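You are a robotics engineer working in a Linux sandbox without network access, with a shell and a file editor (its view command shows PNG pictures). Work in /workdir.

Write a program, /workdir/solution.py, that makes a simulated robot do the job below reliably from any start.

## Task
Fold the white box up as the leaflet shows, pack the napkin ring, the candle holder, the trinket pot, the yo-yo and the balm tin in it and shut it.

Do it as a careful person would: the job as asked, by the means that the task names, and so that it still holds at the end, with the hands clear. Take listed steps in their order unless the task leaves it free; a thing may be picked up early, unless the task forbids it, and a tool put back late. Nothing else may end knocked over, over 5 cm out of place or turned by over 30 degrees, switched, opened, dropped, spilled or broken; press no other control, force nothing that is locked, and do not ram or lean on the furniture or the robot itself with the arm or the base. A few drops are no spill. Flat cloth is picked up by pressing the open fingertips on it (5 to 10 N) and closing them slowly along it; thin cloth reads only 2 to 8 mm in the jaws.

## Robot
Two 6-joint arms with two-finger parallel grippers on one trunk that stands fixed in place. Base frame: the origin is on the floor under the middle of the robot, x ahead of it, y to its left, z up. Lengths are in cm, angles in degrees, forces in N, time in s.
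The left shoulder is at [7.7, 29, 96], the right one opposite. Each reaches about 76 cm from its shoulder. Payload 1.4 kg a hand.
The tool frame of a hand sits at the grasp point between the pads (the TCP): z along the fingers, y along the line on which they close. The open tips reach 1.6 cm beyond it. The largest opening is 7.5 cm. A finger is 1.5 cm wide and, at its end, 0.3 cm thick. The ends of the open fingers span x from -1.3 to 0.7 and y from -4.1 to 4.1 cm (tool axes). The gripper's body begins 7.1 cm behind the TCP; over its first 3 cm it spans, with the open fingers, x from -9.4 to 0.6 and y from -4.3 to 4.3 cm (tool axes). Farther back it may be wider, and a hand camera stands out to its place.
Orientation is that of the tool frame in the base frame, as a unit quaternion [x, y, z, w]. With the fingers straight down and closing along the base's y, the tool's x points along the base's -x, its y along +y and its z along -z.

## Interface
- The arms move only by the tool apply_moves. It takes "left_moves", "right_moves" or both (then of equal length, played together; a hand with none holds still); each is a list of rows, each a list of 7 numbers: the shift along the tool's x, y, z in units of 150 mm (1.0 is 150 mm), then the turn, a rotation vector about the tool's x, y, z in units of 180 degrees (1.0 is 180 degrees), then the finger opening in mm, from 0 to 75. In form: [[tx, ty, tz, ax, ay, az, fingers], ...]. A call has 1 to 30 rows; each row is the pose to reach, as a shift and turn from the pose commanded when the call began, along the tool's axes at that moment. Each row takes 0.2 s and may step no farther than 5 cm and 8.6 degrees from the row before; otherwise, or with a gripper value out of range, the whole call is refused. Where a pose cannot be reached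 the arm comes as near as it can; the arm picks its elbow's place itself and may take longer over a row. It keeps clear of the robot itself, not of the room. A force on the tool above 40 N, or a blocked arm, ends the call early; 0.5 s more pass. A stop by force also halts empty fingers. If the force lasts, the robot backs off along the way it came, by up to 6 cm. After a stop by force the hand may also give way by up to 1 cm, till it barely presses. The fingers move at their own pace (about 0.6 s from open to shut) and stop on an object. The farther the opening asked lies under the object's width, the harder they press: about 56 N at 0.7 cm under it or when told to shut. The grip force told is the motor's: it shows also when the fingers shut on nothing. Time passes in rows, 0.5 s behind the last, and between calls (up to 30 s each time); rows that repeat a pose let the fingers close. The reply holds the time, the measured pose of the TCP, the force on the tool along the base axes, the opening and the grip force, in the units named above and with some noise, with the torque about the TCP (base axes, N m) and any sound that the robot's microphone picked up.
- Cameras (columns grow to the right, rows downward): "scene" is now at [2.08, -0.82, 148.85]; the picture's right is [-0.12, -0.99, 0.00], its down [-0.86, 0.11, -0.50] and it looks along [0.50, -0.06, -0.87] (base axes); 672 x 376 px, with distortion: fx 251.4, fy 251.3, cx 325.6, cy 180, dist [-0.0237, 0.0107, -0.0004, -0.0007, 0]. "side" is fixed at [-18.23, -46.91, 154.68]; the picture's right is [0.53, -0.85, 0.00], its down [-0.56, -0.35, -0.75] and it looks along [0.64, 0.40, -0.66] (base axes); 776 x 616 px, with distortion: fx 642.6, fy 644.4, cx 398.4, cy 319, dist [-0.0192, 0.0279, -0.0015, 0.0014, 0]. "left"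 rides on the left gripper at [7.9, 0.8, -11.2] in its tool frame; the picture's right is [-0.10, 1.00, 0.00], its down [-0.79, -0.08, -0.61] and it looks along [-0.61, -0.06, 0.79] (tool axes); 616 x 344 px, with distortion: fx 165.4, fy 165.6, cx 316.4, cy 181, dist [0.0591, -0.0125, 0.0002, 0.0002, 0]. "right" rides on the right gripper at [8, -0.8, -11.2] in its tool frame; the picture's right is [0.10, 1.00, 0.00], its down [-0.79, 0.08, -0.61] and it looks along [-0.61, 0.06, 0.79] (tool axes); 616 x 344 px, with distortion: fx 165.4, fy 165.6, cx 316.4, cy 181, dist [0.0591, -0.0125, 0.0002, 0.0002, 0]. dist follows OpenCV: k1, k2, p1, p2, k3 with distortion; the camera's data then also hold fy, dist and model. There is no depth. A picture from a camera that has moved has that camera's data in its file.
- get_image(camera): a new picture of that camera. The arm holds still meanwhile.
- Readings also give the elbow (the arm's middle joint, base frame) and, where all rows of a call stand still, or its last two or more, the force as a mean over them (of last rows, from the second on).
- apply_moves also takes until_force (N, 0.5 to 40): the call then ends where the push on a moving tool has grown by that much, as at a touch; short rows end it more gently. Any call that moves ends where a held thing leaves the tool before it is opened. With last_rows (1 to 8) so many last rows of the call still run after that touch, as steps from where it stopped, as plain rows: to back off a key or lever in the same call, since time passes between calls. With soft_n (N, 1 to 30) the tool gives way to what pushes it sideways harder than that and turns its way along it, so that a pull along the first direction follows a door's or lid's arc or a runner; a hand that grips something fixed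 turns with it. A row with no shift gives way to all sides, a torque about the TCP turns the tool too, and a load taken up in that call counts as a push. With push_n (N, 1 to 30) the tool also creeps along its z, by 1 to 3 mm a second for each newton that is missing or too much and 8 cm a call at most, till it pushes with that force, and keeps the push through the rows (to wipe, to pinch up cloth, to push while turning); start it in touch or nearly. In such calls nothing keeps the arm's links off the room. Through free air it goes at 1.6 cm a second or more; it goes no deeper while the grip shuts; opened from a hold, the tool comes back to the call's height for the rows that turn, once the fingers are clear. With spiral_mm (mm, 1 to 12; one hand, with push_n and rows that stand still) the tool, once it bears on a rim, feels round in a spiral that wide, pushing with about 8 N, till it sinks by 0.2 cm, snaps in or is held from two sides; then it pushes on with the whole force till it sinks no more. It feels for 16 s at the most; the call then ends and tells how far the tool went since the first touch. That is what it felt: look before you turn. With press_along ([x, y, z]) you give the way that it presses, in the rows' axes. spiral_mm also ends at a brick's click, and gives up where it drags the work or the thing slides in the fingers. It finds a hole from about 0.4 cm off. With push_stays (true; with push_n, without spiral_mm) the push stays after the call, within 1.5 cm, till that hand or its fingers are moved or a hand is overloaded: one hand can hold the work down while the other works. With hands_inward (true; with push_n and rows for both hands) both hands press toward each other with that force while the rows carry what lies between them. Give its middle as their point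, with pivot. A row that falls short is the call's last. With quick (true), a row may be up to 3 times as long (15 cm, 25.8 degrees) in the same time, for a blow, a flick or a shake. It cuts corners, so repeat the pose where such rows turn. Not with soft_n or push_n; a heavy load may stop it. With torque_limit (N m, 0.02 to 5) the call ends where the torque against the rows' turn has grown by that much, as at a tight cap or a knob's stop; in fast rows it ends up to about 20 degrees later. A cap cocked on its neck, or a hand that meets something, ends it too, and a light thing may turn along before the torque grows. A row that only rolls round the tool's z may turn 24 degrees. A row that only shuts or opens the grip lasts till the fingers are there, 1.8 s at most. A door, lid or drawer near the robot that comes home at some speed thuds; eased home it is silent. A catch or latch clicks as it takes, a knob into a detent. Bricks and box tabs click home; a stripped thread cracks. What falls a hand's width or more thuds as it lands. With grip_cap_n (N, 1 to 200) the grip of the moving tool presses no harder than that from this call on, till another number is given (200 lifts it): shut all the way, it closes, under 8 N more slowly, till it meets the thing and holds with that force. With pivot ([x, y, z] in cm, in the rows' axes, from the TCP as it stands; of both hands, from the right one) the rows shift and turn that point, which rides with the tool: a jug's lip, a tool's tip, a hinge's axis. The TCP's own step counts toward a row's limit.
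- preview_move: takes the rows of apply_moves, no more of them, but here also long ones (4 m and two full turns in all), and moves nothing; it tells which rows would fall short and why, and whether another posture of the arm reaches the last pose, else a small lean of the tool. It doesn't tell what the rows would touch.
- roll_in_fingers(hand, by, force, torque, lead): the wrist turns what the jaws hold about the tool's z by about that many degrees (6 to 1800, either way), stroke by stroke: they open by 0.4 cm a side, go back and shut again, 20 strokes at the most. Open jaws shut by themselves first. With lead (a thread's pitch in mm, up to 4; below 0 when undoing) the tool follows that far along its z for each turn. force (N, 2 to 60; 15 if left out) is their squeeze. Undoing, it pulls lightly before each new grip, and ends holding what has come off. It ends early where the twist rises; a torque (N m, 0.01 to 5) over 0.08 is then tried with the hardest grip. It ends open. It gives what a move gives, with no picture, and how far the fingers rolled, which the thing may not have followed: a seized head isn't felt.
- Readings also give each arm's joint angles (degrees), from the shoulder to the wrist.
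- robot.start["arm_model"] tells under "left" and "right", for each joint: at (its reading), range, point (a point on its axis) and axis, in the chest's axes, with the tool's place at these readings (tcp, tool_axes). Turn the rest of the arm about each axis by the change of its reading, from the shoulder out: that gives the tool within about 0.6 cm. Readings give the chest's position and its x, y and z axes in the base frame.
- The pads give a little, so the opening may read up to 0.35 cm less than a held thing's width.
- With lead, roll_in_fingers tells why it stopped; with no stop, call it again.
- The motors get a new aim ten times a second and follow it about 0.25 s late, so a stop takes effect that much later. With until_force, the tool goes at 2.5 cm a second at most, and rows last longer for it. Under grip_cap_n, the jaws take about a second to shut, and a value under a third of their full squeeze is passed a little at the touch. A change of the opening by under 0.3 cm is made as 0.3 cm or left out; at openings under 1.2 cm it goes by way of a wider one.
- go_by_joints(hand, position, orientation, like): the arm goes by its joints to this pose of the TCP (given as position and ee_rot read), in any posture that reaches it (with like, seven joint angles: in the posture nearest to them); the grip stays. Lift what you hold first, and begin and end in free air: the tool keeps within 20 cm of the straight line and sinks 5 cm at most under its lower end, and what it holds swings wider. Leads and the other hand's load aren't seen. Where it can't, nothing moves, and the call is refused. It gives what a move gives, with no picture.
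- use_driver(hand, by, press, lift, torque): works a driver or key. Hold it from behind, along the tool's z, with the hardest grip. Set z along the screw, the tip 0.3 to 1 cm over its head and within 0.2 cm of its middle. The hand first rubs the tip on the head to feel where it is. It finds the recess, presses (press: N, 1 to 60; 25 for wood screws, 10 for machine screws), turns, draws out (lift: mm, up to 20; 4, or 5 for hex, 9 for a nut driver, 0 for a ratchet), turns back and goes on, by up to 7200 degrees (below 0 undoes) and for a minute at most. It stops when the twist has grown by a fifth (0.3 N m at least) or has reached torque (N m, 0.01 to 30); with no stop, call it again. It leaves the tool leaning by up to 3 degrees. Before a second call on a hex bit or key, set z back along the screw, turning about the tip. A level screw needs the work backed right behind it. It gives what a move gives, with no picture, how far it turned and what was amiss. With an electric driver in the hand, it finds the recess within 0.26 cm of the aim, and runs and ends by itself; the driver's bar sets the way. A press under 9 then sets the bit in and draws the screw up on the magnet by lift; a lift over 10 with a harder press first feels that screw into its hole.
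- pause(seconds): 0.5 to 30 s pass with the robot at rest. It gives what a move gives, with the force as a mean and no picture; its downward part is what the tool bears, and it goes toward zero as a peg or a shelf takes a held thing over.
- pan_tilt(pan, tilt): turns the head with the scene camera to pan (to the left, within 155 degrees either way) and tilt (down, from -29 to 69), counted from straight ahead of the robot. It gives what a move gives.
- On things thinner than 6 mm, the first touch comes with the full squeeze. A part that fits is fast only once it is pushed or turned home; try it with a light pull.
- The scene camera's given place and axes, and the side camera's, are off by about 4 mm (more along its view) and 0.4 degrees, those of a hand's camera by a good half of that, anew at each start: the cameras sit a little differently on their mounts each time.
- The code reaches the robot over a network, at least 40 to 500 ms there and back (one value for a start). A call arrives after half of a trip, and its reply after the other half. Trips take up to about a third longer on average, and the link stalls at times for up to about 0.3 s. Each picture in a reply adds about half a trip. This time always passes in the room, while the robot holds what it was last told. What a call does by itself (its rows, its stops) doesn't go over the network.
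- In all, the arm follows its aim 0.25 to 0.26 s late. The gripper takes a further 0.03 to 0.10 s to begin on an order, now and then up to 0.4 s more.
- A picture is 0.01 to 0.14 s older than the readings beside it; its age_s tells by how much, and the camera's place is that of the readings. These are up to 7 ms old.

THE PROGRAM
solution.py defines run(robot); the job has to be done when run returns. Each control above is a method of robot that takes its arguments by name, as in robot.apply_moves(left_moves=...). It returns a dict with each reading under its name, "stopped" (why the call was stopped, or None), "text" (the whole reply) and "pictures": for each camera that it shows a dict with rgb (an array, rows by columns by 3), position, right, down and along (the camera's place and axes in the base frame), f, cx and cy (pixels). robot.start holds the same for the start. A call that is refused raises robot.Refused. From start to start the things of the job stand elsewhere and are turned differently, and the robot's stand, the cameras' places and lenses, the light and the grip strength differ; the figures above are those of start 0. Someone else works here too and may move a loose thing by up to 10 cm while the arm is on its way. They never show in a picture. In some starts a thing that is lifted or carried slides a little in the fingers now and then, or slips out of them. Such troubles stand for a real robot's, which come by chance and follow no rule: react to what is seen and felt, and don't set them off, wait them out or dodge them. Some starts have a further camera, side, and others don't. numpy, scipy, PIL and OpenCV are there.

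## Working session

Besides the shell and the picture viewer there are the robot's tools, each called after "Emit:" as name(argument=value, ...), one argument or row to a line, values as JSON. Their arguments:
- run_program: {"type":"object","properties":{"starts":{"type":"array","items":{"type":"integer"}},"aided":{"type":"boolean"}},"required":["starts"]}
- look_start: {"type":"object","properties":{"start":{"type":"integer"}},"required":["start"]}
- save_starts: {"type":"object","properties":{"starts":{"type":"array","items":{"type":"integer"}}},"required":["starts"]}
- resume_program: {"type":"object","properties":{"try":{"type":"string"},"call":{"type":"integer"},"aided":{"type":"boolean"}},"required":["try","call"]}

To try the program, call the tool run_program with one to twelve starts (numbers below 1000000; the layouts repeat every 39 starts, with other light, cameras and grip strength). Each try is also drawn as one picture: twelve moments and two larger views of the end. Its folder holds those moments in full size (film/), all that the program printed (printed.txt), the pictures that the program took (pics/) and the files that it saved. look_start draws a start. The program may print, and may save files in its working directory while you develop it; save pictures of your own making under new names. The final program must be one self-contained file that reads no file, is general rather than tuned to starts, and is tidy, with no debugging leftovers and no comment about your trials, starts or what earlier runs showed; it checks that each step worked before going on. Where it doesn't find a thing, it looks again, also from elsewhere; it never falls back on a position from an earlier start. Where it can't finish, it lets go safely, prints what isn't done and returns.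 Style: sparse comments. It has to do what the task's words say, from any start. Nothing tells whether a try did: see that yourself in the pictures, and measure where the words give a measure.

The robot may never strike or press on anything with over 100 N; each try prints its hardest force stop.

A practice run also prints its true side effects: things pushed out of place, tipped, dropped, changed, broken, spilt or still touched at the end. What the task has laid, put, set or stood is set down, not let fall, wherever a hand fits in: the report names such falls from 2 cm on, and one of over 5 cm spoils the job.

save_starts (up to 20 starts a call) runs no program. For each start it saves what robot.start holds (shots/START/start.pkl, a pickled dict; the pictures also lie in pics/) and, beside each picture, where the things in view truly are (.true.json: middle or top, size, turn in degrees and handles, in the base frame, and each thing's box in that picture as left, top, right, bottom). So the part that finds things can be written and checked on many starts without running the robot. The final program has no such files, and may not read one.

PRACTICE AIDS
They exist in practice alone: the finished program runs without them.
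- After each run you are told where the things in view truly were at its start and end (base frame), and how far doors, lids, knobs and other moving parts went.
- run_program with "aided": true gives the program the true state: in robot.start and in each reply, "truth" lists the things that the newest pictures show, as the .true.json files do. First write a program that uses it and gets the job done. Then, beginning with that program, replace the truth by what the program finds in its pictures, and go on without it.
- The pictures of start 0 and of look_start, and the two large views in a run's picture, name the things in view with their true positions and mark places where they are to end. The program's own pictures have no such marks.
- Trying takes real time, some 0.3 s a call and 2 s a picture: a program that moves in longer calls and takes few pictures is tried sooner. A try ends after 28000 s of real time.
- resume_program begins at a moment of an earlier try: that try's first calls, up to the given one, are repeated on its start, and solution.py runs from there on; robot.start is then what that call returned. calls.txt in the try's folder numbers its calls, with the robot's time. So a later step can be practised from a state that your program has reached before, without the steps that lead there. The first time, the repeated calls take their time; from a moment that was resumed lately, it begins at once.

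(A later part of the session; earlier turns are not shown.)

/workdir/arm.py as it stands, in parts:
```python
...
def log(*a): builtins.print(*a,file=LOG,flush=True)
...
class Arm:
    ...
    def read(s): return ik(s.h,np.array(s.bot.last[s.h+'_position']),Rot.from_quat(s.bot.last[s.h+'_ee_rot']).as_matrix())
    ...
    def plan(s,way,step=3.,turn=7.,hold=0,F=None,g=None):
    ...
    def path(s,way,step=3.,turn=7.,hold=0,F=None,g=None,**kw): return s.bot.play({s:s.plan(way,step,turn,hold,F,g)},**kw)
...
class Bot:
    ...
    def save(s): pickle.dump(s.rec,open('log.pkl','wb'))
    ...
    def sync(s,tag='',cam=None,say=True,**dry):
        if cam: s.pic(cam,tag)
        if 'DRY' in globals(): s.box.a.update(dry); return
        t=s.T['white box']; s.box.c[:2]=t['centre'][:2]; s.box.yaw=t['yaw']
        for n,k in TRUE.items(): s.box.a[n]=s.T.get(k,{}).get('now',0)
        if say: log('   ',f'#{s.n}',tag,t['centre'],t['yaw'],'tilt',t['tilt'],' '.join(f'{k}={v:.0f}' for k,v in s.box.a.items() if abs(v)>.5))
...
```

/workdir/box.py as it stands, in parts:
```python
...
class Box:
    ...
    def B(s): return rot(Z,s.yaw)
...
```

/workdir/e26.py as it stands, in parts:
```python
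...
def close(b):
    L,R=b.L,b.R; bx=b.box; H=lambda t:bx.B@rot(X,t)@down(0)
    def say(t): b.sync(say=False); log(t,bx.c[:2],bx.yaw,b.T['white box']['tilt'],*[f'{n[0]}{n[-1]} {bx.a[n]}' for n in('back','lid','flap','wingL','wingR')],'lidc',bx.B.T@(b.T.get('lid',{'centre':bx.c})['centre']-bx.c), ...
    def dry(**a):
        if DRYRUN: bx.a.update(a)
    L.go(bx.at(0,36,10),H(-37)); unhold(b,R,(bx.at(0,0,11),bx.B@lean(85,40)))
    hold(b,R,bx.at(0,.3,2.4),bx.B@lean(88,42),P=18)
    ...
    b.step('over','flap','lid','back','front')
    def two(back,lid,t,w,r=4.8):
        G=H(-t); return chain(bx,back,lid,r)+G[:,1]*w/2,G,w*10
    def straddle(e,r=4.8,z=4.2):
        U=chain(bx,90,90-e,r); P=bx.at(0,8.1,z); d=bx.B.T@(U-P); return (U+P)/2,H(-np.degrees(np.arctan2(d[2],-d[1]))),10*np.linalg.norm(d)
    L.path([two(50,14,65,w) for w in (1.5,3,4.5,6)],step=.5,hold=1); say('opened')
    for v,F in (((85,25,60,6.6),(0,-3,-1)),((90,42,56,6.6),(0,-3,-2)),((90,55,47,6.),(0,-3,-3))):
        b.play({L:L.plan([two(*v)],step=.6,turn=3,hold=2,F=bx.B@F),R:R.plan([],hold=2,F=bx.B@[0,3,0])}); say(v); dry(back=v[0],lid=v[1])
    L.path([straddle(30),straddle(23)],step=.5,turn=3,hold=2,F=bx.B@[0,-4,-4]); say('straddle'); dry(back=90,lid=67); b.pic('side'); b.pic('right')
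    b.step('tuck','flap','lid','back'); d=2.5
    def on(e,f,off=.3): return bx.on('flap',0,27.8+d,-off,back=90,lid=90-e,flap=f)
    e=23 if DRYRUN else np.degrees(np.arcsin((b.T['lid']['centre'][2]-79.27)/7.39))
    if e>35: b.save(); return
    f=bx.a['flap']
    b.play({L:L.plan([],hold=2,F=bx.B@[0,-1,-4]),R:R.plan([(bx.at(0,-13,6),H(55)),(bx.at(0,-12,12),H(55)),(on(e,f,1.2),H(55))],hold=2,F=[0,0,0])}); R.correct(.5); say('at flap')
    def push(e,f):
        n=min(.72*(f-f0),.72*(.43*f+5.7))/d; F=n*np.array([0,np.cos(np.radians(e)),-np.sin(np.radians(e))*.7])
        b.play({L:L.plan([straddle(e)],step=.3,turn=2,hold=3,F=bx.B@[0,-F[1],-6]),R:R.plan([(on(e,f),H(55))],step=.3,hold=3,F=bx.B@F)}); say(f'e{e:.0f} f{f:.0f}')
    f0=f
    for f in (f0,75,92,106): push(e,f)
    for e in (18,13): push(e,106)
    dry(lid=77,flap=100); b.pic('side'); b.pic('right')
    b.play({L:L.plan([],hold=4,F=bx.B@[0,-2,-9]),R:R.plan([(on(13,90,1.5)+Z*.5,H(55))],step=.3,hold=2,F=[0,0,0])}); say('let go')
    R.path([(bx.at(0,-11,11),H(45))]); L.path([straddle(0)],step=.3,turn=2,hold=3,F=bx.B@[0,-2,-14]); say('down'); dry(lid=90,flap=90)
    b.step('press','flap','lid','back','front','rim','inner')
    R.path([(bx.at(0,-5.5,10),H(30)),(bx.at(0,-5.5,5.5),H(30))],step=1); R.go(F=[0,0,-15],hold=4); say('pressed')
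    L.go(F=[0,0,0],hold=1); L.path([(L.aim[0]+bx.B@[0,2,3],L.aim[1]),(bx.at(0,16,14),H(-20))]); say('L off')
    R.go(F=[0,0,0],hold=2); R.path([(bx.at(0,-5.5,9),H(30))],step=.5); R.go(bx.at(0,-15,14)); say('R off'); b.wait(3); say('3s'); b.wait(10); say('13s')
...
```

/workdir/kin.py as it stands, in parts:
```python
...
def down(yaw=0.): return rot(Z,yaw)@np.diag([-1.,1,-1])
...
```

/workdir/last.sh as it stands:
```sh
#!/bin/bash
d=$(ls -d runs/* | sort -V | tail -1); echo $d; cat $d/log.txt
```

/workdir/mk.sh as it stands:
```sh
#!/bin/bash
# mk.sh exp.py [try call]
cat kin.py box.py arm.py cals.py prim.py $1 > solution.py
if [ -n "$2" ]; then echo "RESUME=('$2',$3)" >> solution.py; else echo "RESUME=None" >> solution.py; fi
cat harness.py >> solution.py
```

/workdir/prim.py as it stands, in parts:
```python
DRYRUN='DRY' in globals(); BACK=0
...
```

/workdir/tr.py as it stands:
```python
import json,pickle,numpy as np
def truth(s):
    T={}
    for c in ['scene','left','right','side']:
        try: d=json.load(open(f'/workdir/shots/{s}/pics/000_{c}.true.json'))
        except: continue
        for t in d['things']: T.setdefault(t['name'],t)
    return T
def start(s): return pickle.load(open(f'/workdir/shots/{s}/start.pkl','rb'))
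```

```bash
cd /workdir && python3 - <<'E'
s=open('e26.py').read()
s=s.replace("L.path([straddle(30),straddle(23)],step=.5,turn=3,hold=2,F=bx.B@[0,-4,-4])","L.path([straddle(31)],step=.5,turn=3,hold=2,F=bx.B@[0,-4,-3])")
s=s.replace("L.plan([],hold=2,F=bx.B@[0,-1,-4])","L.plan([],hold=2,F=bx.B@[0,-1,-3])")
s=s.replace("if e>35: b.save(); return","if e>40: b.save(); return")
s=s.replace("def push(e,f):","def push(e,f,eL):")
s=s.replace("L.plan([straddle(e)],step=.3,turn=2,hold=3,F=bx.B@[0,-F[1],-6])","L.plan([straddle(eL)],step=.3,turn=2,hold=3,F=bx.B@[0,-F[1],-3])")
s=s.replace("for f in (f0,75,92,106): push(e,f)\n    for e in (18,13): push(e,106)","for f in (f0,75,95,114): push(e,f,31)\n    for e,f in ((22,112),(17,108),(13,104)): push(e,f,e+3)")
s=s.replace("L.plan([],hold=4,F=bx.B@[0,-2,-9])","L.plan([],hold=4,F=bx.B@[0,-2,-6])")
s=s.replace("e=23 if DRYRUN","e=29 if DRYRUN")
open('e26.py','w').write(s)
E
./mk.sh e26.py 047_start28 121 && FROM=047_start28:0 python3 dry.py 28 'over,tuck,press'
```

```text
over           box -0.1(lfing/wingR)
tuck           box 0.4(rfing/rim)
press          box 1.1(lfing/bearL)
dry ok, t= 753
```

Emit:
resume_program(
  try="047_start28",
  call=355,
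  aided=true,
)

```text
start 28: the program ran to its end; ended at 795 s after 39 calls; force stops 0; side effects: none; picture: runs/050_start28/film.png
truly, at the start (base frame, cm): white box middle [40.3, 21.9, 74.1], turned 8.0 degrees; napkin ring middle [40.8, -13.0, 75.0], turned -77.0 degrees; white box inside top [40.3, 22.1, 74.3], turned 8.0 degrees; candle holder middle [39.6, -25.4, 75.0], turned 97.0 degrees; trinket pot middle [32.2, -9.9, 75.1], turned 38.0 degrees; yo-yo middle [55.7, -17.6, 75.1], turned -125.0 degrees; balm tin middle [47.3, -5.2, 74.9], turned -77.0 degrees; white box left front ear middle [31.6, 10.2, 74.1], turned to -0.0 degrees (shut 90.0, open 0.0); white box left side middle [30.2, 20.6, 74.1], turned to -0.0 degrees (shut 90.0, open 0.0); white box front wall middle [41.7, 11.6, 74.1], turned to -0.0 degrees (shut 90.0, open 0.0); white box wall top middle [42.1, 8.7, 74.1], turned to -0.0 degrees (shut 90.0, open 0.0); white box inner wall middle [42.5, 5.9, 74.1], turned to -0.0 degrees (shut 90.0, open 0.0); white box left back ear middle [28.8, 30.9, 74.1], turned to 0.0 degrees (shut 90.0, open 0.0); white box back wall middle [38.9, 32.3, 74.1], turned to -0.0 degrees (shut 90.0, open 0.0); white box right front ear middle [51.8, 12.9, 74.1], turned to -0.0 degrees (shut 90.0, open 0.0); white box right side middle [50.4, 23.3, 74.1], turned to -0.0 degrees (shut 90.0, open 0.0)
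truly, at the end (base frame, cm): white box middle [38.8, -9.3, 74.1], turned 3.0 degrees; napkin ring middle [34.8, -14.1, 75.3], turned -15.0 degrees; white box inside top [38.8, -9.2, 74.3], turned 3.0 degrees; candle holder middle [43.2, -12.9, 75.3], turned -178.0 degrees; trinket pot middle [38.8, -9.0, 75.4], turned 94.0 degrees; yo-yo middle [34.7, -4.8, 75.4], turned -45.0 degrees; balm tin middle [42.7, -4.1, 75.2], turned -14.0 degrees; white box lid middle [38.3, 0.1, 85.2], turned to 54.0 degrees (shut 90.0, open 0.0); white box lid flap middle [38.4, -2.0, 94.5], turned to -1.6 degrees (shut 90.0, open 0.0); white box left lid wing middle [31.2, -2.2, 85.1], turned to 91.9 degrees (shut 90.0, open 0.0); white box right lid wing middle [45.6, -1.5, 85.1], turned to 90.1 degrees (shut 90.0, open 0.0); white box wall top middle [39.2, -16.9, 79.3], turned to 80.1 degrees (shut 90.0, open 0.0); white box front wall middle [39.2, -17.3, 76.7], turned to 89.5 degrees (shut 90.0, open 0.0); white box back wall middle [38.3, 0.2, 76.1], turned to 49.6 degrees (shut 90.0, open 0.0); white box inner wall middle [39.2, -16.5, 76.8], turned to 99.0 degrees (shut 90.0, open 0.0); white box left front ear middle [34.4, -17.2, 76.7], turned to 89.6 degrees (shut 90.0, open 0.0)
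truly, parts that move: white box left front ear turns from 90 (shut) to 0 (open) degrees: -0 at the start, -0 to 90.7 on the way, 89.6 at the end; white box left side turns from 90 (shut) to 0 (open) degrees: -0 at the start, -0 to 88.8 on the way, 88.8 at the end; white box front wall turns from 90 (shut) to 0 (open) degrees: -0 at the start, -0 to 90.5 on the way, 89.5 at the end; white box wall top turns from 90 (shut) to 0 (open) degrees: -0 at the start, -0 to 80.5 on the way, 80.1 at the end; white box inner wall turns from 90 (shut) to 0 (open) degrees: -0 at the start, -0 to 99 on the way, 99 at the end; white box left back ear turns from 90 (shut) to 0 (open) degrees: 0 at the start, 0 to 91 on the way, 88.2 at the end; white box back wall turns from 90 (shut) to 0 (open) degrees: -0 at the start, -0 to 90.6 on the way, 49.6 at the end; white box right front ear turns from 90 (shut) to 0 (open) degrees: -0 at the start, -0 to -0 on the way, -0 at the end
```

```bash
cd /workdir && ./last.sh | tail -19
```

```text
(90, 55, 47, 6.0) [38.9 -1.4] -1.0 0 bk 90.5 ld 57.6 fp 53.7 wL 92.5 wR 93.7 lidc [-0.03  1.5   9.2 ] L [-0.39  6.12  5.72] [3.0, 1.4, -1.3] R [-0.29 -8.14  4.38] [2.2, -2.0, -1.4]
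straddle [39.  -1.4] -1.0 0 bk 90.5 ld 61.4 fp 53.7 wL 92.5 wR 93.7 lidc [-0.02  1.3   8.7 ] L [-0.3   5.87  5.84] [0.8, 1.8, -1.9] R [-0.39 -8.14  4.37] [2.6, -3.2, -1.8]
== tuck #137
at flap [39.  -1.4] -1.0 0 bk 90.5 ld 60.7 fp 53.7 wL 92.5 wR 93.7 lidc [-0.02  1.3   8.8 ] L [-0.28  5.98  5.85] [-0.3, 1.1, -0.3] R [-0.51 -7.93 12.34] [4.4, -0.5, -1.3]
e28 f54 [39.  -1.4] -1.0 0 bk 90.5 ld 60.8 fp 53.7 wL 92.5 wR 93.7 lidc [-0.02  1.3   8.8 ] L [-0.23  6.09  5.75] [-4.8, 1.7, 3.0] R [-0.07 -7.58 11.48] [-0.4, -1.0, 1.8]
e28 f75 [39.  -1.4] -1.0 0 bk 90.1 ld 61.6 fp 73.9 wL 92.5 wR 93.7 lidc [-0.02  1.3   8.8 ] L [-0.31  5.89  5.81] [-4.3, 2.2, 1.1] R [-0.09 -6.99 10.53] [-4.8, -0.2, 2.1]
e28 f95 [38.9 -1.4] -1.0 0 bk 90.1 ld 61.8 fp 95.6 wL 92.5 wR 93.7 lidc [0.08 1.3  8.7 ] L [-0.22  5.82  5.82] [-3.7, 3.1, 1.5] R [-0.08 -6.23  9.98] [-2.7, -3.8, 2.2]
e28 f114 [38.8 -1.8] -1.0 0 bk 90.5 ld 58.0 fp 121.3 wL 92.5 wR 93.7 lidc [-0.03  1.6   9.1 ] L [-0.28  5.88  6.12] [1.3, 4.5, -0.2] R [-0.23 -4.93  9.61] [1.5, -3.5, 1.0]
e22 f112 [38.8 -3.6] -1.0 0 bk 90.5 ld 50.8 fp 106.0 wL 92.5 wR 93.7 lidc [-0.03  2.    9.9 ] L [-0.31  6.24  6.67] [0.5, 2.0, 0.8] R [-0.39 -3.76  8.49] [-4.6, -0.2, 1.1]
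e17 f108 [38.8 -5.9] 1.0 0 bk 90.5 ld 53.0 fp 105.6 wL 92.5 wR 93.7 lidc [0.03 1.9  9.7 ] L [-0.14  6.26  6.66] [-0.3, 3.3, 3.9] R [-0.34 -3.53  7.45] [-3.7, -0.5, 1.0]
e13 f104 [38.9 -8.1] 2.0 0 bk 90.5 ld 56.6 fp 101.3 wL 92.5 wR 93.7 lidc [-0.04  1.7   9.3 ] L [-0.32  6.11  6.59] [-2.4, 5.2, 5.5] R [-0.4  -3.86  6.5 ] [-1.1, -1.1, 1.4]
let go [38.9 -8.1] 2.0 0 bk 85.3 ld 73.1 fp 52.1 wL 92.5 wR 93.7 lidc [-0.05  1.5   8.  ] L [-0.06  7.43  5.4 ] [-0.4, -0.3, 3.9] R [ 0.07 -8.58  7.03] [-2.6, 3.3, 1.2]
down [38.8 -9.2] 3.0 0 bk 90.6 ld 86.4 fp 29.2 wL 92.0 wR 93.7 lidc [-0.07  0.5   5.6 ] L [-0.16  6.8   4.68] [-1.8, 6.5, 15.9] R [ 0.01 -9.99 11.  ] [2.0, 0.0, -2.6]
== press #150
pressed [38.8 -9.2] 3.0 0 bk 89.6 ld 90.7 fp -49.2 wL 92.0 wR 93.7 lidc [-0.07  0.5   5.2 ] L [-0.16  6.86  4.53] [0.7, 5.1, 13.5] R [-0.11 -5.61  5.13] [-1.3, -0.8, 9.5]
L off [38.8 -9.2] 3.0 0 bk 89.4 ld 92.0 fp -49.1 wL 92.0 wR 90.1 lidc [-0.07  0.6   5.2 ] L [-0.01 16.13 13.59] [4.6, -2.7, -0.4] R [-0.1  -5.6   5.05] [-2.2, 0.5, 9.1]
R off [38.8 -9.3] 3.0 0 bk 49.6 ld 54.0 fp -1.6 wL 91.9 wR 90.1 lidc [-0.01  9.41 11.2 ] L [-0.36 16.36 13.61] [4.4, -1.6, -1.2] R [  0.52 -15.24  13.97] [-3.3, 1.6, -0.3]
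3s [38.8 -9.3] 3.0 0 bk 49.6 ld 54.0 fp -1.6 wL 91.9 wR 90.1 lidc [-0.01  9.41 11.2 ] L [-0.37 16.37 13.62] [3.0, -1.2, -0.1] R [  0.39 -15.27  13.95] [-0.3, 0.5, 0.2]
13s [38.8 -9.3] 3.0 0 bk 49.6 ld 54.0 fp -1.6 wL 91.9 wR 90.1 lidc [-0.01  9.41 11.2 ] L [-0.39 16.37 13.65] [2.1, 0.2, -0.5] R [  0.35 -15.28  13.91] [-0.4, 1.3, 0.3]
```

```bash
cd /workdir && python3 - <<'E'
s=open('e26.py').read()
s=s.replace("def say(t): b.sync(say=False); log(t,bx.c[:2],","def say(t):\n        c,y=bx.c.copy(),bx.yaw; b.sync(say=False); say2(t)\n        if b.tag in('tuck',): bx.c,bx.yaw=c,y\n    def say2(t): log(t,bx.c[:2],")
s=s.replace("n=min(.72*(f-f0),.72*(.43*f+5.7))/d","n=min(.5*(f-f0),.5*(.43*f+5.7))/d")
s=s.replace("for f in (f0,75,95,114): push(e,f,31)\n    for e,f in ((22,112),(17,108),(13,104)): push(e,f,e+3)","for f in (f0,75,95,112): push(e,f,31)\n    for e,f in ((22,110),(17,107),(13,104),(11,101)): push(e,f,e+3)")
s=s.replace("on(13,90,1.5)","on(11,90,1.5)")
open('e26.py','w').write(s)
E
./mk.sh e26.py 047_start28 121 && FROM=047_start28:0 python3 dry.py 28 'over,tuck,press'
```

```text
over           box -0.1(lfing/wingR)
tuck           box -0.0(rfing/inner)
press          box 1.1(lfing/bearL)
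dry ok, t= 755
```

Emit:
resume_program(
  try="047_start28",
  call=355,
  aided=true,
)

```text
start 28: the program ran to its end; ended at 794 s after 40 calls; force stops 0; side effects: none; picture: runs/051_start28/film.png
truly, at the start (base frame, cm): white box middle [40.3, 21.9, 74.1], turned 8.0 degrees; napkin ring middle [40.8, -13.0, 75.0], turned -77.0 degrees; white box inside top [40.3, 22.1, 74.3], turned 8.0 degrees; candle holder middle [39.6, -25.4, 75.0], turned 97.0 degrees; trinket pot middle [32.2, -9.9, 75.1], turned 38.0 degrees; yo-yo middle [55.7, -17.6, 75.1], turned -125.0 degrees; balm tin middle [47.3, -5.2, 74.9], turned -77.0 degrees; white box left front ear middle [31.6, 10.2, 74.1], turned to -0.0 degrees (shut 90.0, open 0.0); white box left side middle [30.2, 20.6, 74.1], turned to -0.0 degrees (shut 90.0, open 0.0); white box front wall middle [41.7, 11.6, 74.1], turned to -0.0 degrees (shut 90.0, open 0.0); white box wall top middle [42.1, 8.7, 74.1], turned to -0.0 degrees (shut 90.0, open 0.0); white box inner wall middle [42.5, 5.9, 74.1], turned to -0.0 degrees (shut 90.0, open 0.0); white box left back ear middle [28.8, 30.9, 74.1], turned to 0.0 degrees (shut 90.0, open 0.0); white box back wall middle [38.9, 32.3, 74.1], turned to -0.0 degrees (shut 90.0, open 0.0); white box right front ear middle [51.8, 12.9, 74.1], turned to -0.0 degrees (shut 90.0, open 0.0); white box right side middle [50.4, 23.3, 74.1], turned to -0.0 degrees (shut 90.0, open 0.0)
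truly, at the end (base frame, cm): white box middle [39.0, -2.0, 74.1], turned -1.0 degrees; white box wall top middle [38.8, -9.6, 79.3], turned to 80.2 degrees (shut 90.0, open 0.0); white box front wall middle [38.8, -10.0, 76.7], turned to 89.5 degrees (shut 90.0, open 0.0); white box inner wall middle [38.8, -9.3, 76.8], turned to 98.9 degrees (shut 90.0, open 0.0); white box back wall middle [39.1, 6.0, 76.7], turned to 87.7 degrees (shut 90.0, open 0.0); white box lid flap middle [38.8, -8.8, 76.5], turned to 84.9 degrees (shut 90.0, open 0.0); white box left front ear middle [34.1, -9.5, 76.7], turned to 89.6 degrees (shut 90.0, open 0.0); white box left back ear middle [34.3, 5.6, 76.7], turned to 89.7 degrees (shut 90.0, open 0.0); white box lid middle [39.0, -1.3, 78.9], turned to 94.9 degrees (shut 90.0, open 0.0); white box left lid wing middle [31.8, -1.4, 76.9], turned to 92.0 degrees (shut 90.0, open 0.0); white box right side middle [46.6, -2.2, 76.7], turned to 89.7 degrees (shut 90.0, open 0.0); white box left side middle [31.3, -1.9, 76.7], turned to 89.7 degrees (shut 90.0, open 0.0); leaflet middle [72.4, 23.6, 87.3], turned -93.0 degrees
truly, parts that move: white box left front ear turns from 90 (shut) to 0 (open) degrees: -0 at the start, -0 to 90.7 on the way, 89.6 at the end; white box left side turns from 90 (shut) to 0 (open) degrees: -0 at the start, -0 to 89.7 on the way, 89.7 at the end; white box front wall turns from 90 (shut) to 0 (open) degrees: -0 at the start, -0 to 90.5 on the way, 89.5 at the end; white box wall top turns from 90 (shut) to 0 (open) degrees: -0 at the start, -0 to 80.5 on the way, 80.2 at the end; white box inner wall turns from 90 (shut) to 0 (open) degrees: -0 at the start, -0 to 98.9 on the way, 98.9 at the end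; white box left back ear turns from 90 (shut) to 0 (open) degrees: 0 at the start, 0 to 90.3 on the way, 89.7 at the end; white box back wall turns from 90 (shut) to 0 (open) degrees: -0 at the start, -0 to 90.5 on the way, 87.7 at the end; white box right front ear turns from 90 (shut) to 0 (open) degrees: -0 at the start, -0 to -0 on the way, -0 at the end
```

```bash
cd /workdir && ./last.sh | tail -19
```

```text
straddle [39.  -1.4] -1.0 0 bk 90.5 ld 61.2 fp 53.7 wL 92.5 wR 93.7 lidc [0.08 1.3  8.8 ] L [-0.22  5.91  5.86] [0.5, 1.6, -0.9] R [-0.39 -8.14  4.46] [2.1, -2.9, -2.0]
== tuck #137
at flap [39.  -1.4] -1.0 0 bk 90.5 ld 61.0 fp 53.7 wL 92.5 wR 93.7 lidc [0.08 1.3  8.8 ] L [-0.21  6.    5.8 ] [-1.3, 1.3, 0.6] R [-0.49 -7.99 12.43] [-1.3, 0.1, -1.6]
e28 f54 [39.  -1.4] -1.0 0 bk 90.5 ld 61.0 fp 53.7 wL 92.5 wR 93.7 lidc [0.08 1.3  8.8 ] L [-0.18  6.05  5.77] [-2.2, 0.7, 2.1] R [-0.12 -7.53 11.48] [0.1, -2.3, 1.1]
e28 f75 [39.  -1.4] -1.0 0 bk 90.2 ld 62.6 fp 68.6 wL 92.5 wR 93.7 lidc [0.08 1.3  8.6 ] L [-0.21  5.91  5.76] [5.4, -0.4, -0.6] R [-0.2  -7.01 10.6 ] [-0.5, -2.1, 3.0]
e28 f95 [39.  -1.4] -1.0 0 bk 88.7 ld 64.0 fp 89.6 wL 92.5 wR 93.7 lidc [0.08 1.4  8.6 ] L [-0.2   5.95  5.81] [-2.8, 3.3, 0.2] R [-0.22 -6.25 10.11] [-0.8, -3.2, 3.7]
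e28 f112 [39.  -1.4] -1.0 0 bk 89.5 ld 61.2 fp 110.7 wL 92.5 wR 93.7 lidc [0.07 1.5  8.9 ] L [-0.24  5.9   5.97] [2.1, 2.9, 1.6] R [-0.25 -5.57  9.58] [0.0, -3.6, 2.1]
e22 f110 [39. -2.] -1.0 0 bk 90.5 ld 59.8 fp 119.8 wL 92.5 wR 93.7 lidc [-0.02  1.4   8.9 ] L [-0.24  5.71  6.21] [-0.1, 3.0, -0.6] R [-0.26 -5.29  8.37] [-0.6, -1.0, 1.8]
e17 f107 [39.  -2.2] -1.0 0 bk 90.5 ld 63.9 fp 122.2 wL 92.5 wR 93.7 lidc [-0.02  1.2   8.5 ] L [-0.24  5.68  6.  ] [-3.9, 5.3, 2.0] R [-0.26 -5.23  7.25] [-1.4, -1.3, 3.0]
e13 f104 [39.  -2.4] -1.0 0 bk 90.5 ld 67.4 fp 122.0 wL 92.5 wR 93.7 lidc [-0.02  1.    8.  ] L [-0.28  5.64  5.85] [-3.1, 3.8, 2.9] R [-0.37 -5.29  6.33] [-3.3, -0.9, 1.3]
e11 f101 [39.  -2.4] -1.0 0 bk 90.5 ld 69.3 fp 121.7 wL 92.5 wR 93.7 lidc [-0.02  0.9   7.8 ] L [-0.33  5.6   5.76] [-4.3, 5.4, 3.6] R [-0.36 -5.4   5.88] [-1.3, 0.0, 2.0]
let go [39. -2.] -1.0 0 bk 86.4 ld 80.6 fp 92.6 wL 92.5 wR 93.7 lidc [-0.02  1.    6.9 ] L [-0.24  5.99  5.14] [0.0, -0.2, 4.6] R [ 0.11 -7.76  6.59] [-0.4, 0.9, -2.2]
down [39. -2.] -1.0 0 bk 88.1 ld 94.4 fp 92.6 wL 92.0 wR 92.6 lidc [-0.01  0.6   4.9 ] L [-0.26  5.87  4.32] [-3.4, 2.7, 8.0] R [  0.19 -10.29  11.08] [0.6, 0.3, -2.9]
== press #151
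pressed [39. -2.] -1.0 0 bk 88.1 ld 94.5 fp 85.3 wL 92.0 wR 92.6 lidc [-0.01  0.6   4.9 ] L [-0.26  5.87  4.32] [-1.1, 2.2, 7.9] R [ 0.01 -5.44  4.64] [-2.2, -0.2, 7.2]
L off [39. -2.] -1.0 0 bk 87.7 ld 94.9 fp 84.9 wL 92.0 wR 92.5 lidc [-0.01  0.7   4.9 ] L [ 0.13 16.01 13.67] [0.1, 0.1, -2.7] R [ 0.01 -5.41  4.65] [-2.2, -1.6, 7.7]
R off [39. -2.] -1.0 0 bk 87.7 ld 94.9 fp 84.9 wL 92.0 wR 92.5 lidc [-0.01  0.7   4.9 ] L [-0.14 16.01 13.78] [1.6, 0.0, -1.7] R [  0.55 -15.09  13.97] [1.5, 0.2, -1.2]
3s [39. -2.] -1.0 0 bk 87.7 ld 94.9 fp 84.9 wL 92.0 wR 92.5 lidc [-0.01  0.7   4.9 ] L [-0.12 16.   13.82] [1.2, -0.5, -1.2] R [  0.42 -15.11  14.06] [-1.2, -0.7, -1.2]
13s [39. -2.] -1.0 0 bk 87.7 ld 94.9 fp 84.9 wL 92.0 wR 92.5 lidc [-0.01  0.7   4.9 ] L [-0.1  16.   13.86] [1.3, 0.0, -1.8] R [  0.46 -15.1   14.11] [-0.2, -0.1, -1.8]
```

View /workdir/runs/051_start28/film.png

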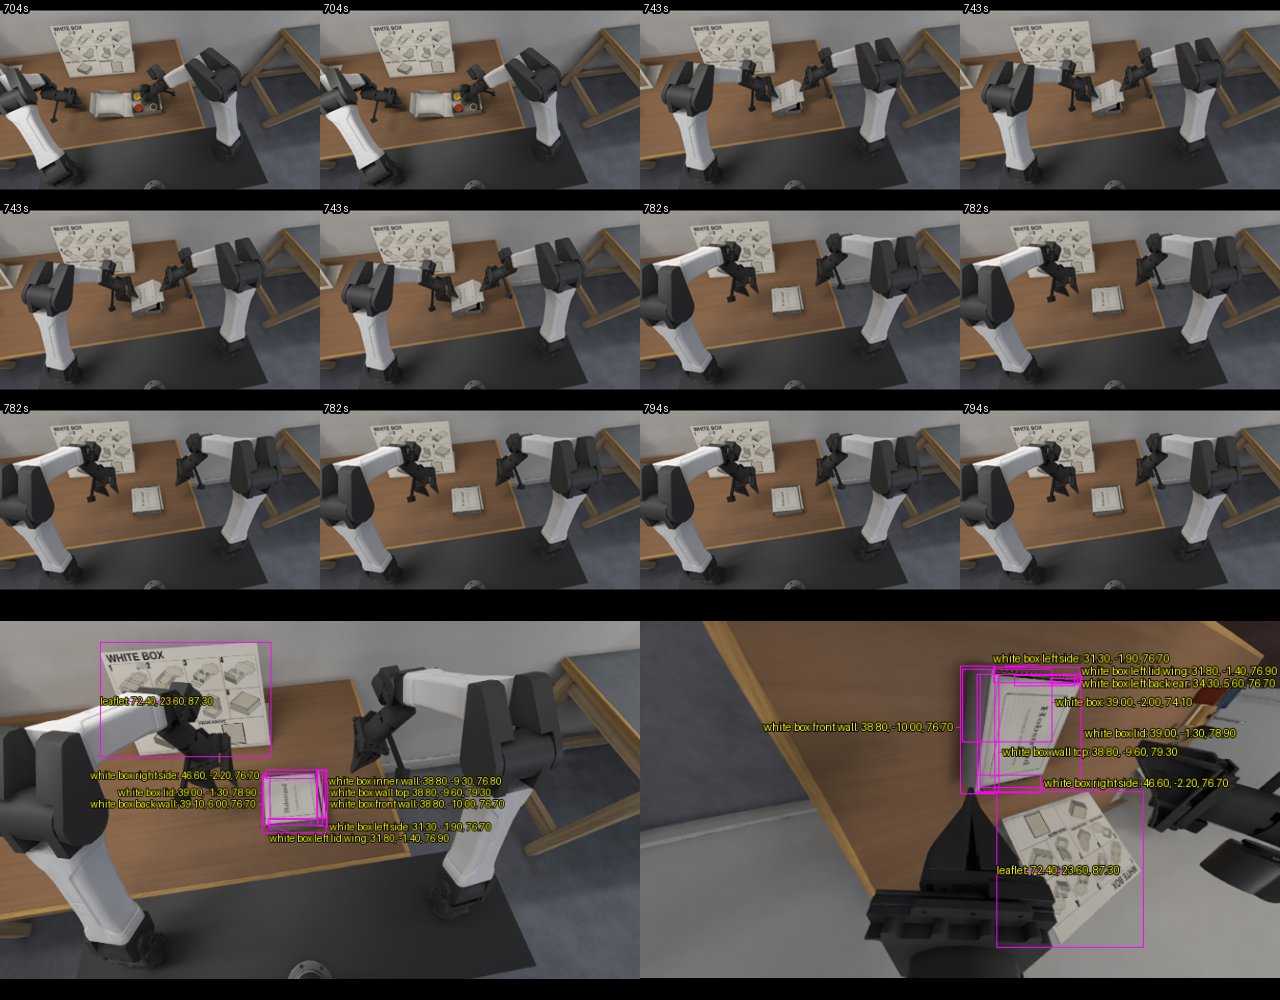

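```bash
cd /workdir
cat e23.py e25.py model.py flatfit.py cals.py cam.py tr.py lay.py mont.py
```

```text
def sides(b):
    L,R=b.L,b.R; bx=b.box
    drag(b,L,(38.5,18))
    pry(b,L,'inner'); L.go(bx.at(0,0,9),down(-90))
    pry(b,L,'sideR'); pry(b,L,'sideL'); L.go(bx.at(-11,8,8),bx.B@lean(-85,30))
    hold(b,R,bx.at(4,-2),bx.B@lean(78,40),via=[(bx.at(3,-20,12),bx.B@lean(78,40))])
    sweep(b,L,'sideL',0,lambda t:bx.B@rot(Y,-np.interp(t,[30,60,110],[3,6,18]))@lean(-90,30))
    L.go(bx.at(-6,10,10)); L.go(bx.at(11,8,9),bx.B@lean(-90,30)); unhold(b,R)
    hold(b,R,bx.at(-3,-2),bx.B@lean(80,38))
    sweep(b,L,'sideR',0,lambda t:bx.B@rot(Y,np.interp(t,[30,80],[3,18]))@lean(-90,30))
def ears(b):
    L,R=b.L,b.R; bx=b.box
    b.step('to ears'); L.go(bx.at(5,4,11)); L.go(bx.at(0,12,11),bx.B@lean(-75,44)); unhold(b,R)
    hold(b,R,bx.at(0,-5.5),bx.B@lean(85,35))
    ear(b,L,'bearL',lambda a:bx.B@lean(np.interp(a,[60,150],[-71,-82]),44)); ear(b,L,'bearR',lambda a:bx.B@lean(np.interp(a,[60,150],[-75,-88]),44))
    b.step('swap'); L.go(bx.at(0,8,11),bx.B@lean(-85,25)); unhold(b,R,(bx.at(0,-16,10),bx.B@lean(90,44)))
    hold(b,L,bx.at(0,3.7),bx.B@lean(-88,31))
    ear(b,R,'fearL',lambda a:bx.B@lean(90,44)); ear(b,R,'fearR',lambda a:bx.B@lean(np.interp(a,[60,150],[72,86]),44))
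def run(robot):
    b=Bot(robot,CAL[28]); sides(b); ears(b); L,R=b.L,b.R; bx=b.box
    R.go(bx.at(0,-16,9),bx.B@lean(45,35)); front(b,R,L)
    b.pic('side'); b.save()
ITEMS={'napkin ring':(2.3,2.0),'candle holder':(2.7,2.1),'trinket pot':(2.2,2.2),'yo-yo':(2.5,2.2),'balm tin':(2.4,1.9)}
def where(b,n):
    t=b.T[n]; return np.r_[t['centre'][:2],74.]
def rel(b,n): t=b.T[n]; return f"{n} {b.box.B.T@(np.array(t['centre'])-b.box.c)} tilt {t['tilt']}"
def pack(b,A,n,sx,sy,tilt=22):
    b.step('pack '+n); bx=b.box; r,h=ITEMS[n]; p=where(b,n); A.at=TIP; z=h-1.0
    d=p-[6,-30,0]; G=lean(np.degrees(np.arctan2(d[1],d[0])),tilt)
    A.path([(p+Z*10,G)],g=75,hold=1,grip_cap_n=15); b.pic(A.h); A.path([(p+Z*(h+1.5),G)],hold=2); A.correct(.7); A.go(p+Z*z,step=.8,hold=2)
    A.path([(p+Z*(z-.02),G)],g=0,hold=7,grip_cap_n=15); log('grip',b.last[A.h+'_width'],b.last[A.h+'_finger_force']); A.trim*=0
    x=sx*2.5; y={-1:-6.3+r,0:.35,1:7-r}[sy]; H=bx.B@lean(90,tilt)
    A.path([(p+Z*9,G),(bx.at(x,y,9),H)],hold=2); A.correct(.7); b.sync(say=False,cam=A.h); log(' over',rel(b,n),bx.B.T@(A.pose()[0]-bx.c))
    A.path([(bx.at(x,y,z+1.2),H)],step=1.5,hold=2); A.correct(.5); A.go(bx.at(x,y,z+.3),step=.4,hold=2); log(' down',rel(b,n),bx.B.T@(A.pose()[0]-bx.c),b.last[A.h+'_wrist_force'])
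    A.go(g=r*20+5,hold=4); A.go(bx.at(x,y,4.5),step=1.5); log(' free',rel(b,n))
    if sx:
        x0=x-sx*(r+1.1); A.go(bx.at(x0,y,4.5),g=0,hold=4); A.go(bx.at(x0,y,1.2),step=1,hold=1); A.go(bx.at(sx*(6.35-2*r-.45),y,1.2),step=.5,hold=2); log(' push',rel(b,n),bx.B.T@(A.pose()[0]-bx.c))
        A.go(bx.at(x0,y,1.5))
    A.go(bx.at(A.aim[0][0]-bx.c[0],y,10)); A.trim*=0; b.sync('packed')
def run(robot):
    b=Bot(robot,CAL[28]); b.box.a.update(front=90,rim=81,inner=98,sideL=89,sideR=90,fearL=90,fearR=90,bearL=88,bearR=89); L,R=b.L,b.R; bx=b.box
    b.step('up'); L.go(bx.at(3,12,12),bx.B@lean(-90,22)); R.go(R.aim[0]+Z*8); R.go(bx.at(0,-30,14),bx.B@lean(40,22))
    drag(b,L,(38.5,10),R0=lean(-90,22),g=55); L.go(bx.at(0,25,14)); b.pic('scene')
    for n,sx,sy in(('balm tin',1,1),('yo-yo',-1,1),('candle holder',1,-1),('napkin ring',-1,-1),('trinket pot',0,0)): pack(b,R,n,sx,sy)
    R.go(bx.at(0,-25,14)); b.pic('scene'); b.pic('side')
    for n in ITEMS: log(rel(b,n))
    b.save()
import cv2
from scipy.ndimage import map_coordinates
CARD = 0.3
def whole(half): return half + [(-x, y) for x, y in half[::-1]]
def build_panels():
    # name: parent, point on the crease, crease axis, outline in the flat blank
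    P = {
        'floor': (None, None, None, whole([(7.65, -7.9), (7.65, 7.9)])),
        'front': ('floor', (0, -7.9), -X, whole([(7.75, -13.02), (7.75, -7.9)])),
        'rim': ('front', (0, -13.02), -X, whole([(7.4, -13.69), (7.4, -13.02)])),
        'inner': ('rim', (0, -13.69), -X, whole([(2.4, -18.75), (2.6, -19.03), (5.75, -19.03), (5.95, -18.75), (7.15, -18.75), (7.4, -13.69)])),
        'back': ('floor', (0, 7.9), X, whole([(7.65, 7.9), (7.65, 13.02)])),
        'lid': ('back', (0, 13.02), X, whole([(7.2, 13.02), (7.2, 27.8)])),
        'flap': ('lid', (0, 27.8), X, whole([(6.85, 27.8), (5.6, 32.05)])),
    }
    for s, n in ((-1, 'L'), (1, 'R')):
        m = lambda pts: [(s * x, y) for x, y in pts][::s]
        P['side' + n] = ('floor', (s * 7.65, 0), -s * Y, m([(7.65, -7.57), (12.77, -7.57), (12.77, 7.57), (7.65, 7.57)]))
        P['fear' + n] = ('side' + n, (0, -7.57), -X, m([(7.95, -13.65), (11.6, -13.65), (12.6, -11.7), (12.6, -7.57), (7.95, -7.57)]))
        P['bear' + n] = ('side' + n, (0, 7.57), X, m([(7.95, 7.57), (12.6, 7.57), (12.6, 11.5), (11.6, 13.45), (7.95, 13.45)]))
        P['wing' + n] = ('lid', (s * 7.2, 0), -s * Y, m([(7.2, 13.7), (8.3, 14.1), (9.6, 15.1), (10.7, 16.6), (11.5, 18.2), (11.5, 25.5), (7.2, 27.2)]))
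    return P
PANELS = build_panels()
def proj(c,P):
    Q=(np.asarray(P,float)-c['position'])@np.array([c['right'],c['down'],c['along']]).T
    x,y=Q[...,0]/Q[...,2],Q[...,1]/Q[...,2]; k1,k2,p1,p2,k3=c['dist']; r=x*x+y*y; d=1+k1*r+k2*r*r+k3*r**3
    return np.stack([c['f']*(x*d+2*p1*x*y+p2*(r+2*x*x))+c['cx'],c['fy']*(y*d+p1*(r+2*y*y)+2*p2*x*y)+c['cy']],-1)
exec(open('kin.py').read()); exec(open('model.py').read())
from scipy.optimize import least_squares
from cam import rect
import pickle
def inside(poly,pts):
    poly=np.array(poly); r=np.zeros(len(pts),bool)
    for a,b in zip(poly,np.roll(poly,-1,0)):
        if a[1]!=b[1]: r^=((a[1]>pts[:,1])!=(b[1]>pts[:,1]))&(pts[:,0]<a[0]+(pts[:,1]-a[1])*(b[0]-a[0])/(b[1]-a[1]))
    return r
def outline():
    P=[];N=[]
    for n,(_,_,_,poly) in PANELS.items():
        poly=np.array(poly)
        for a,b in zip(poly,np.roll(poly,-1,0)):
            L=np.linalg.norm(b-a)
            if L<.5: continue
            for t in np.arange(.2,L-.19,.3): P.append(a+(b-a)*t/L); N.append([(b-a)[1]/L,-(b-a)[0]/L])
    P=np.array(P);N=np.array(N); k=np.ones(len(P),bool)
    for n,v in PANELS.items(): k&=~inside(v[3],P+N*.5)
    return P[k],N[k]
def moved(c,x):
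    R=Rot.from_rotvec(np.radians(x[3:])).as_matrix(); d=dict(c); d['position']=c['position']+x[:3]
    for k in('right','down','along'): d[k]=R@c[k]
    return d
def fitcam(c,o,yaw,x0=None):
    P,N=outline(); R=rot(Z,yaw); W=np.c_[P,0*P[:,0]]@R.T+o; WN=np.c_[N,0*N[:,0]]@R.T
    g=cv2.GaussianBlur(c['rgb'][...,2].astype(np.float32),(0,0),.7); x=np.zeros(6) if x0 is None else x0; H,Wd=g.shape
    for rad in [25,18,10,6,3,2,2]:
        d=moved(c,x); uv=proj(d,W); T=np.cross(WN,Z); t=proj(d,W+.05*T)-uv; n=np.c_[-t[:,1],t[:,0]]; n/=np.linalg.norm(n,axis=1)[:,None]
        n*=np.sign(np.sum(n*(proj(d,W+.05*WN)-uv),1))[:,None]
        Q=(W-d['position']); ok=(uv[:,0]>3)&(uv[:,0]<Wd-4)&(uv[:,1]>3)&(uv[:,1]<H-4)&(Q@d['along']>.38*np.linalg.norm(Q,axis=1))
        s=np.arange(-rad-3,rad+3.01,.25); pts=uv[:,None]+s[None,:,None]*n[:,None]
        I=map_coordinates(g,[pts[...,1],pts[...,0]],order=1,mode='nearest'); G=I[:,:-8]-I[:,8:]; sm=s[4:-4]
        j=G[:,8:-8].argmax(1)+8; i=np.arange(len(j)); ok&=G[i,j]>30
        rr=map_coordinates(c['rgb'][...,0].astype(float),[(uv+(sm[j]+4)[:,None]*n)[:,1],(uv+(sm[j]+4)[:,None]*n)[:,0]],order=1,mode='nearest'); ok&=rr>70
        w=np.clip(np.stack([G[i,j+k] for k in range(-4,5)],1)-.6*G[i,j][:,None],0,None); off=sm[j]+.25*(w@np.arange(-4,5))/(w.sum(1)+1e-9)
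        tgt=uv+off[:,None]*n
        f=lambda x:np.r_[np.sum((proj(moved(c,x),W[ok])-tgt[ok])*n[ok],1),x[:3]*.3,x[3:]*.1]
        x=least_squares(f,x,loss='cauchy',f_scale=max(.5,rad/5)).x
    r=f(x)[:-6]
    return x,np.median(abs(r)),ok.sum()
if __name__=='__main__':
    np.set_printoptions(precision=2,suppress=True,linewidth=170)
    from mont import *
    log=pickle.load(open('runs/004_start18/log.pkl','rb')); ims=[]
    o=np.array([43.16,14.33,74.3])
    for e in log:
        if e['tag']=='leaflet' or e['cam']=='side': continue
        c=e['pic']; x,m,n=fitcam(c,o,-.1); h=e['cam']
        p=np.array(e['read'][h+'_position']); R=Rot.from_quat(e['read'][h+'_ee_rot']).as_matrix(); D=Rot.from_rotvec(np.radians(x[3:])).as_matrix()
        tip=p+R[:,2]*1.6; dt=c['position']+x[:3]+D@(tip-c['position'])-tip
        print(h,p,'cam',x[:3],'rot',x[3:],'tool',R.T@x[3:],'tip',dt,'tool',R.T@dt,round(m,2),n)
        d=moved(c,x); im=rect(d,o,rot(Z,-.1)@X,rot(Z,-.1)@Y,(-14,14),(-20,33),24).copy()
        for v in PANELS.values(): cv2.polylines(im,[np.round((np.array(v[3])*[1,-1]+[14,33])*24).astype(np.int32)],True,(255,0,0),1)
        ims.append(im)
    mont([ims[0],ims[7],ims[10]],3)
CAL={18: {'left': [0.741, -0.244, 0.03, -4.43, 1.472, -0.304, -1.821, 0.251, 0.041, -0.011, 0.03, -0.153, -0.505, -0.104, -0.012], 'right': [0.236, 0.754, -0.234, 2.084, 1.64, -0.749, 0.791, 0.081, 0.123, 0.16, 0.251, -0.058, -0.102, -0.05, -0.052]}, 22: {'left': [-0.732, -0.115, 0.439, 3.462, -1.082, 1.528, 1.635, 0.136, -0.394, -0.095, -0.068, 0.042, 0.055, 0.115, 0.023], 'right': [-0.223, 1.941, -0.988, 3.744, 0.011, -2.263, 1.251, -0.33, 0.127, -0.046, 0.051, -0.14, -0.364, -0.518, -0.017]}, 28: {'left': [-0.021, -0.246, 0.906, 1.298, 0.952, 2.101, 1.039, 0.042, -0.093, -0.152, -0.033, -0.243, -0.023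, -0.121, 0.01], 'right': [0.873, 0.187, 0.173, 0.855, 3.566, 2.615, 0.411, 0.139, 0.169, 0.112, -0.024, -0.017, -0.052, -0.024, 0.007]}, 1: {'left': [0.401, -0.663, 2.195, 1.025, 1.768, 4.613, 1.813, 0.021, 0.211, 0.073, -0.081, -0.49, 0.17, 0.015, 0.027], 'right': [-1.182, 0.369, 0.72, -1.691, -2.577, -1.053, -0.593, -0.057, 0.016, -0.112, -0.0, -0.122, -0.077, -0.503, 0.004]}}
import numpy as np, cv2, json
from PIL import Image
def load(path):
    d=json.load(open(path[:-4]+'.json')); d={k:(np.array(v,float) if isinstance(v,list) else v) for k,v in d.items()}
    d['rgb']=np.array(Image.open(path).convert('RGB')); return d
def proj(c,P):
    X=(np.asarray(P,float)-c['position'])@np.array([c['right'],c['down'],c['along']]).T
    x,y=X[...,0]/X[...,2],X[...,1]/X[...,2]; k1,k2,p1,p2,k3=c['dist']; r=x*x+y*y; d=1+k1*r+k2*r*r+k3*r**3
    return np.stack([c['f']*(x*d+2*p1*x*y+p2*(r+2*x*x))+c['cx'],c['fy']*(y*d+p1*(r+2*y*y)+2*p2*x*y)+c['cy']],-1)
def rect(c,o,ex,ey,xr,yr,k):
    xs=np.arange(xr[0],xr[1],1/k);ys=np.arange(yr[1],yr[0],-1/k)
    P=o+xs[None,:,None]*ex+ys[:,None,None]*ey
    uv=proj(c,P).astype(np.float32)
    return cv2.remap(c['rgb'],uv[...,0],uv[...,1],cv2.INTER_CUBIC)
import json,pickle,numpy as np
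def truth(s):
    T={}
    for c in ['scene','left','right','side']:
        try: d=json.load(open(f'/workdir/shots/{s}/pics/000_{c}.true.json'))
        except: continue
        for t in d['things']: T.setdefault(t['name'],t)
    return T
def start(s): return pickle.load(open(f'/workdir/shots/{s}/start.pkl','rb'))
import numpy as np,cv2,tr
from cam import *; from mont import *
ims=[]
for s in range(39):
    S=tr.start(s); T=tr.truth(s); k=3.2
    out=[]
    c=S['pictures']['side']
    im=rect(c,np.array([0,0,74.]),np.array([0,-1.,0]),np.array([1.,0,0]),(-70,45),(5,95),k).copy()
    f=lambda x,y:(int((70-y)*k),int((95-x)*k))
    for x in (20,40,60,80): cv2.line(im,f(x,70),f(x,-45),(0,255,255),1)
    cv2.line(im,f(5,0),f(95,0),(0,255,255),1)
    cv2.circle(im,f(*T['white box']['centre'][:2]),3,(255,0,0),-1)
    ims.append(im)
mont(ims[:20],5,'v/a.png',labels=range(20)); mont(ims[20:],5,'v/b.png',labels=range(20,39))
import sys,glob
from PIL import Image, ImageDraw
def mont(ims,cols,out='v/a.png',k=1,labels=None):
    ims=[Image.open(i) if isinstance(i,str) else (i if isinstance(i,Image.Image) else Image.fromarray(i)) for i in ims]
    ims=[i.resize((int(i.width*k),int(i.height*k)),Image.LANCZOS) for i in ims]
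    w=max(i.width for i in ims);h=max(i.height for i in ims)
    W=Image.new('RGB',(w*cols,h*((len(ims)+cols-1)//cols)))
    for j,i in enumerate(ims):
        W.paste(i,(w*(j%cols),h*(j//cols)))
        if labels: ImageDraw.Draw(W).text((w*(j%cols)+3,h*(j//cols)+2),str(labels[j]),fill=(255,255,0))
    W.save(out)
```

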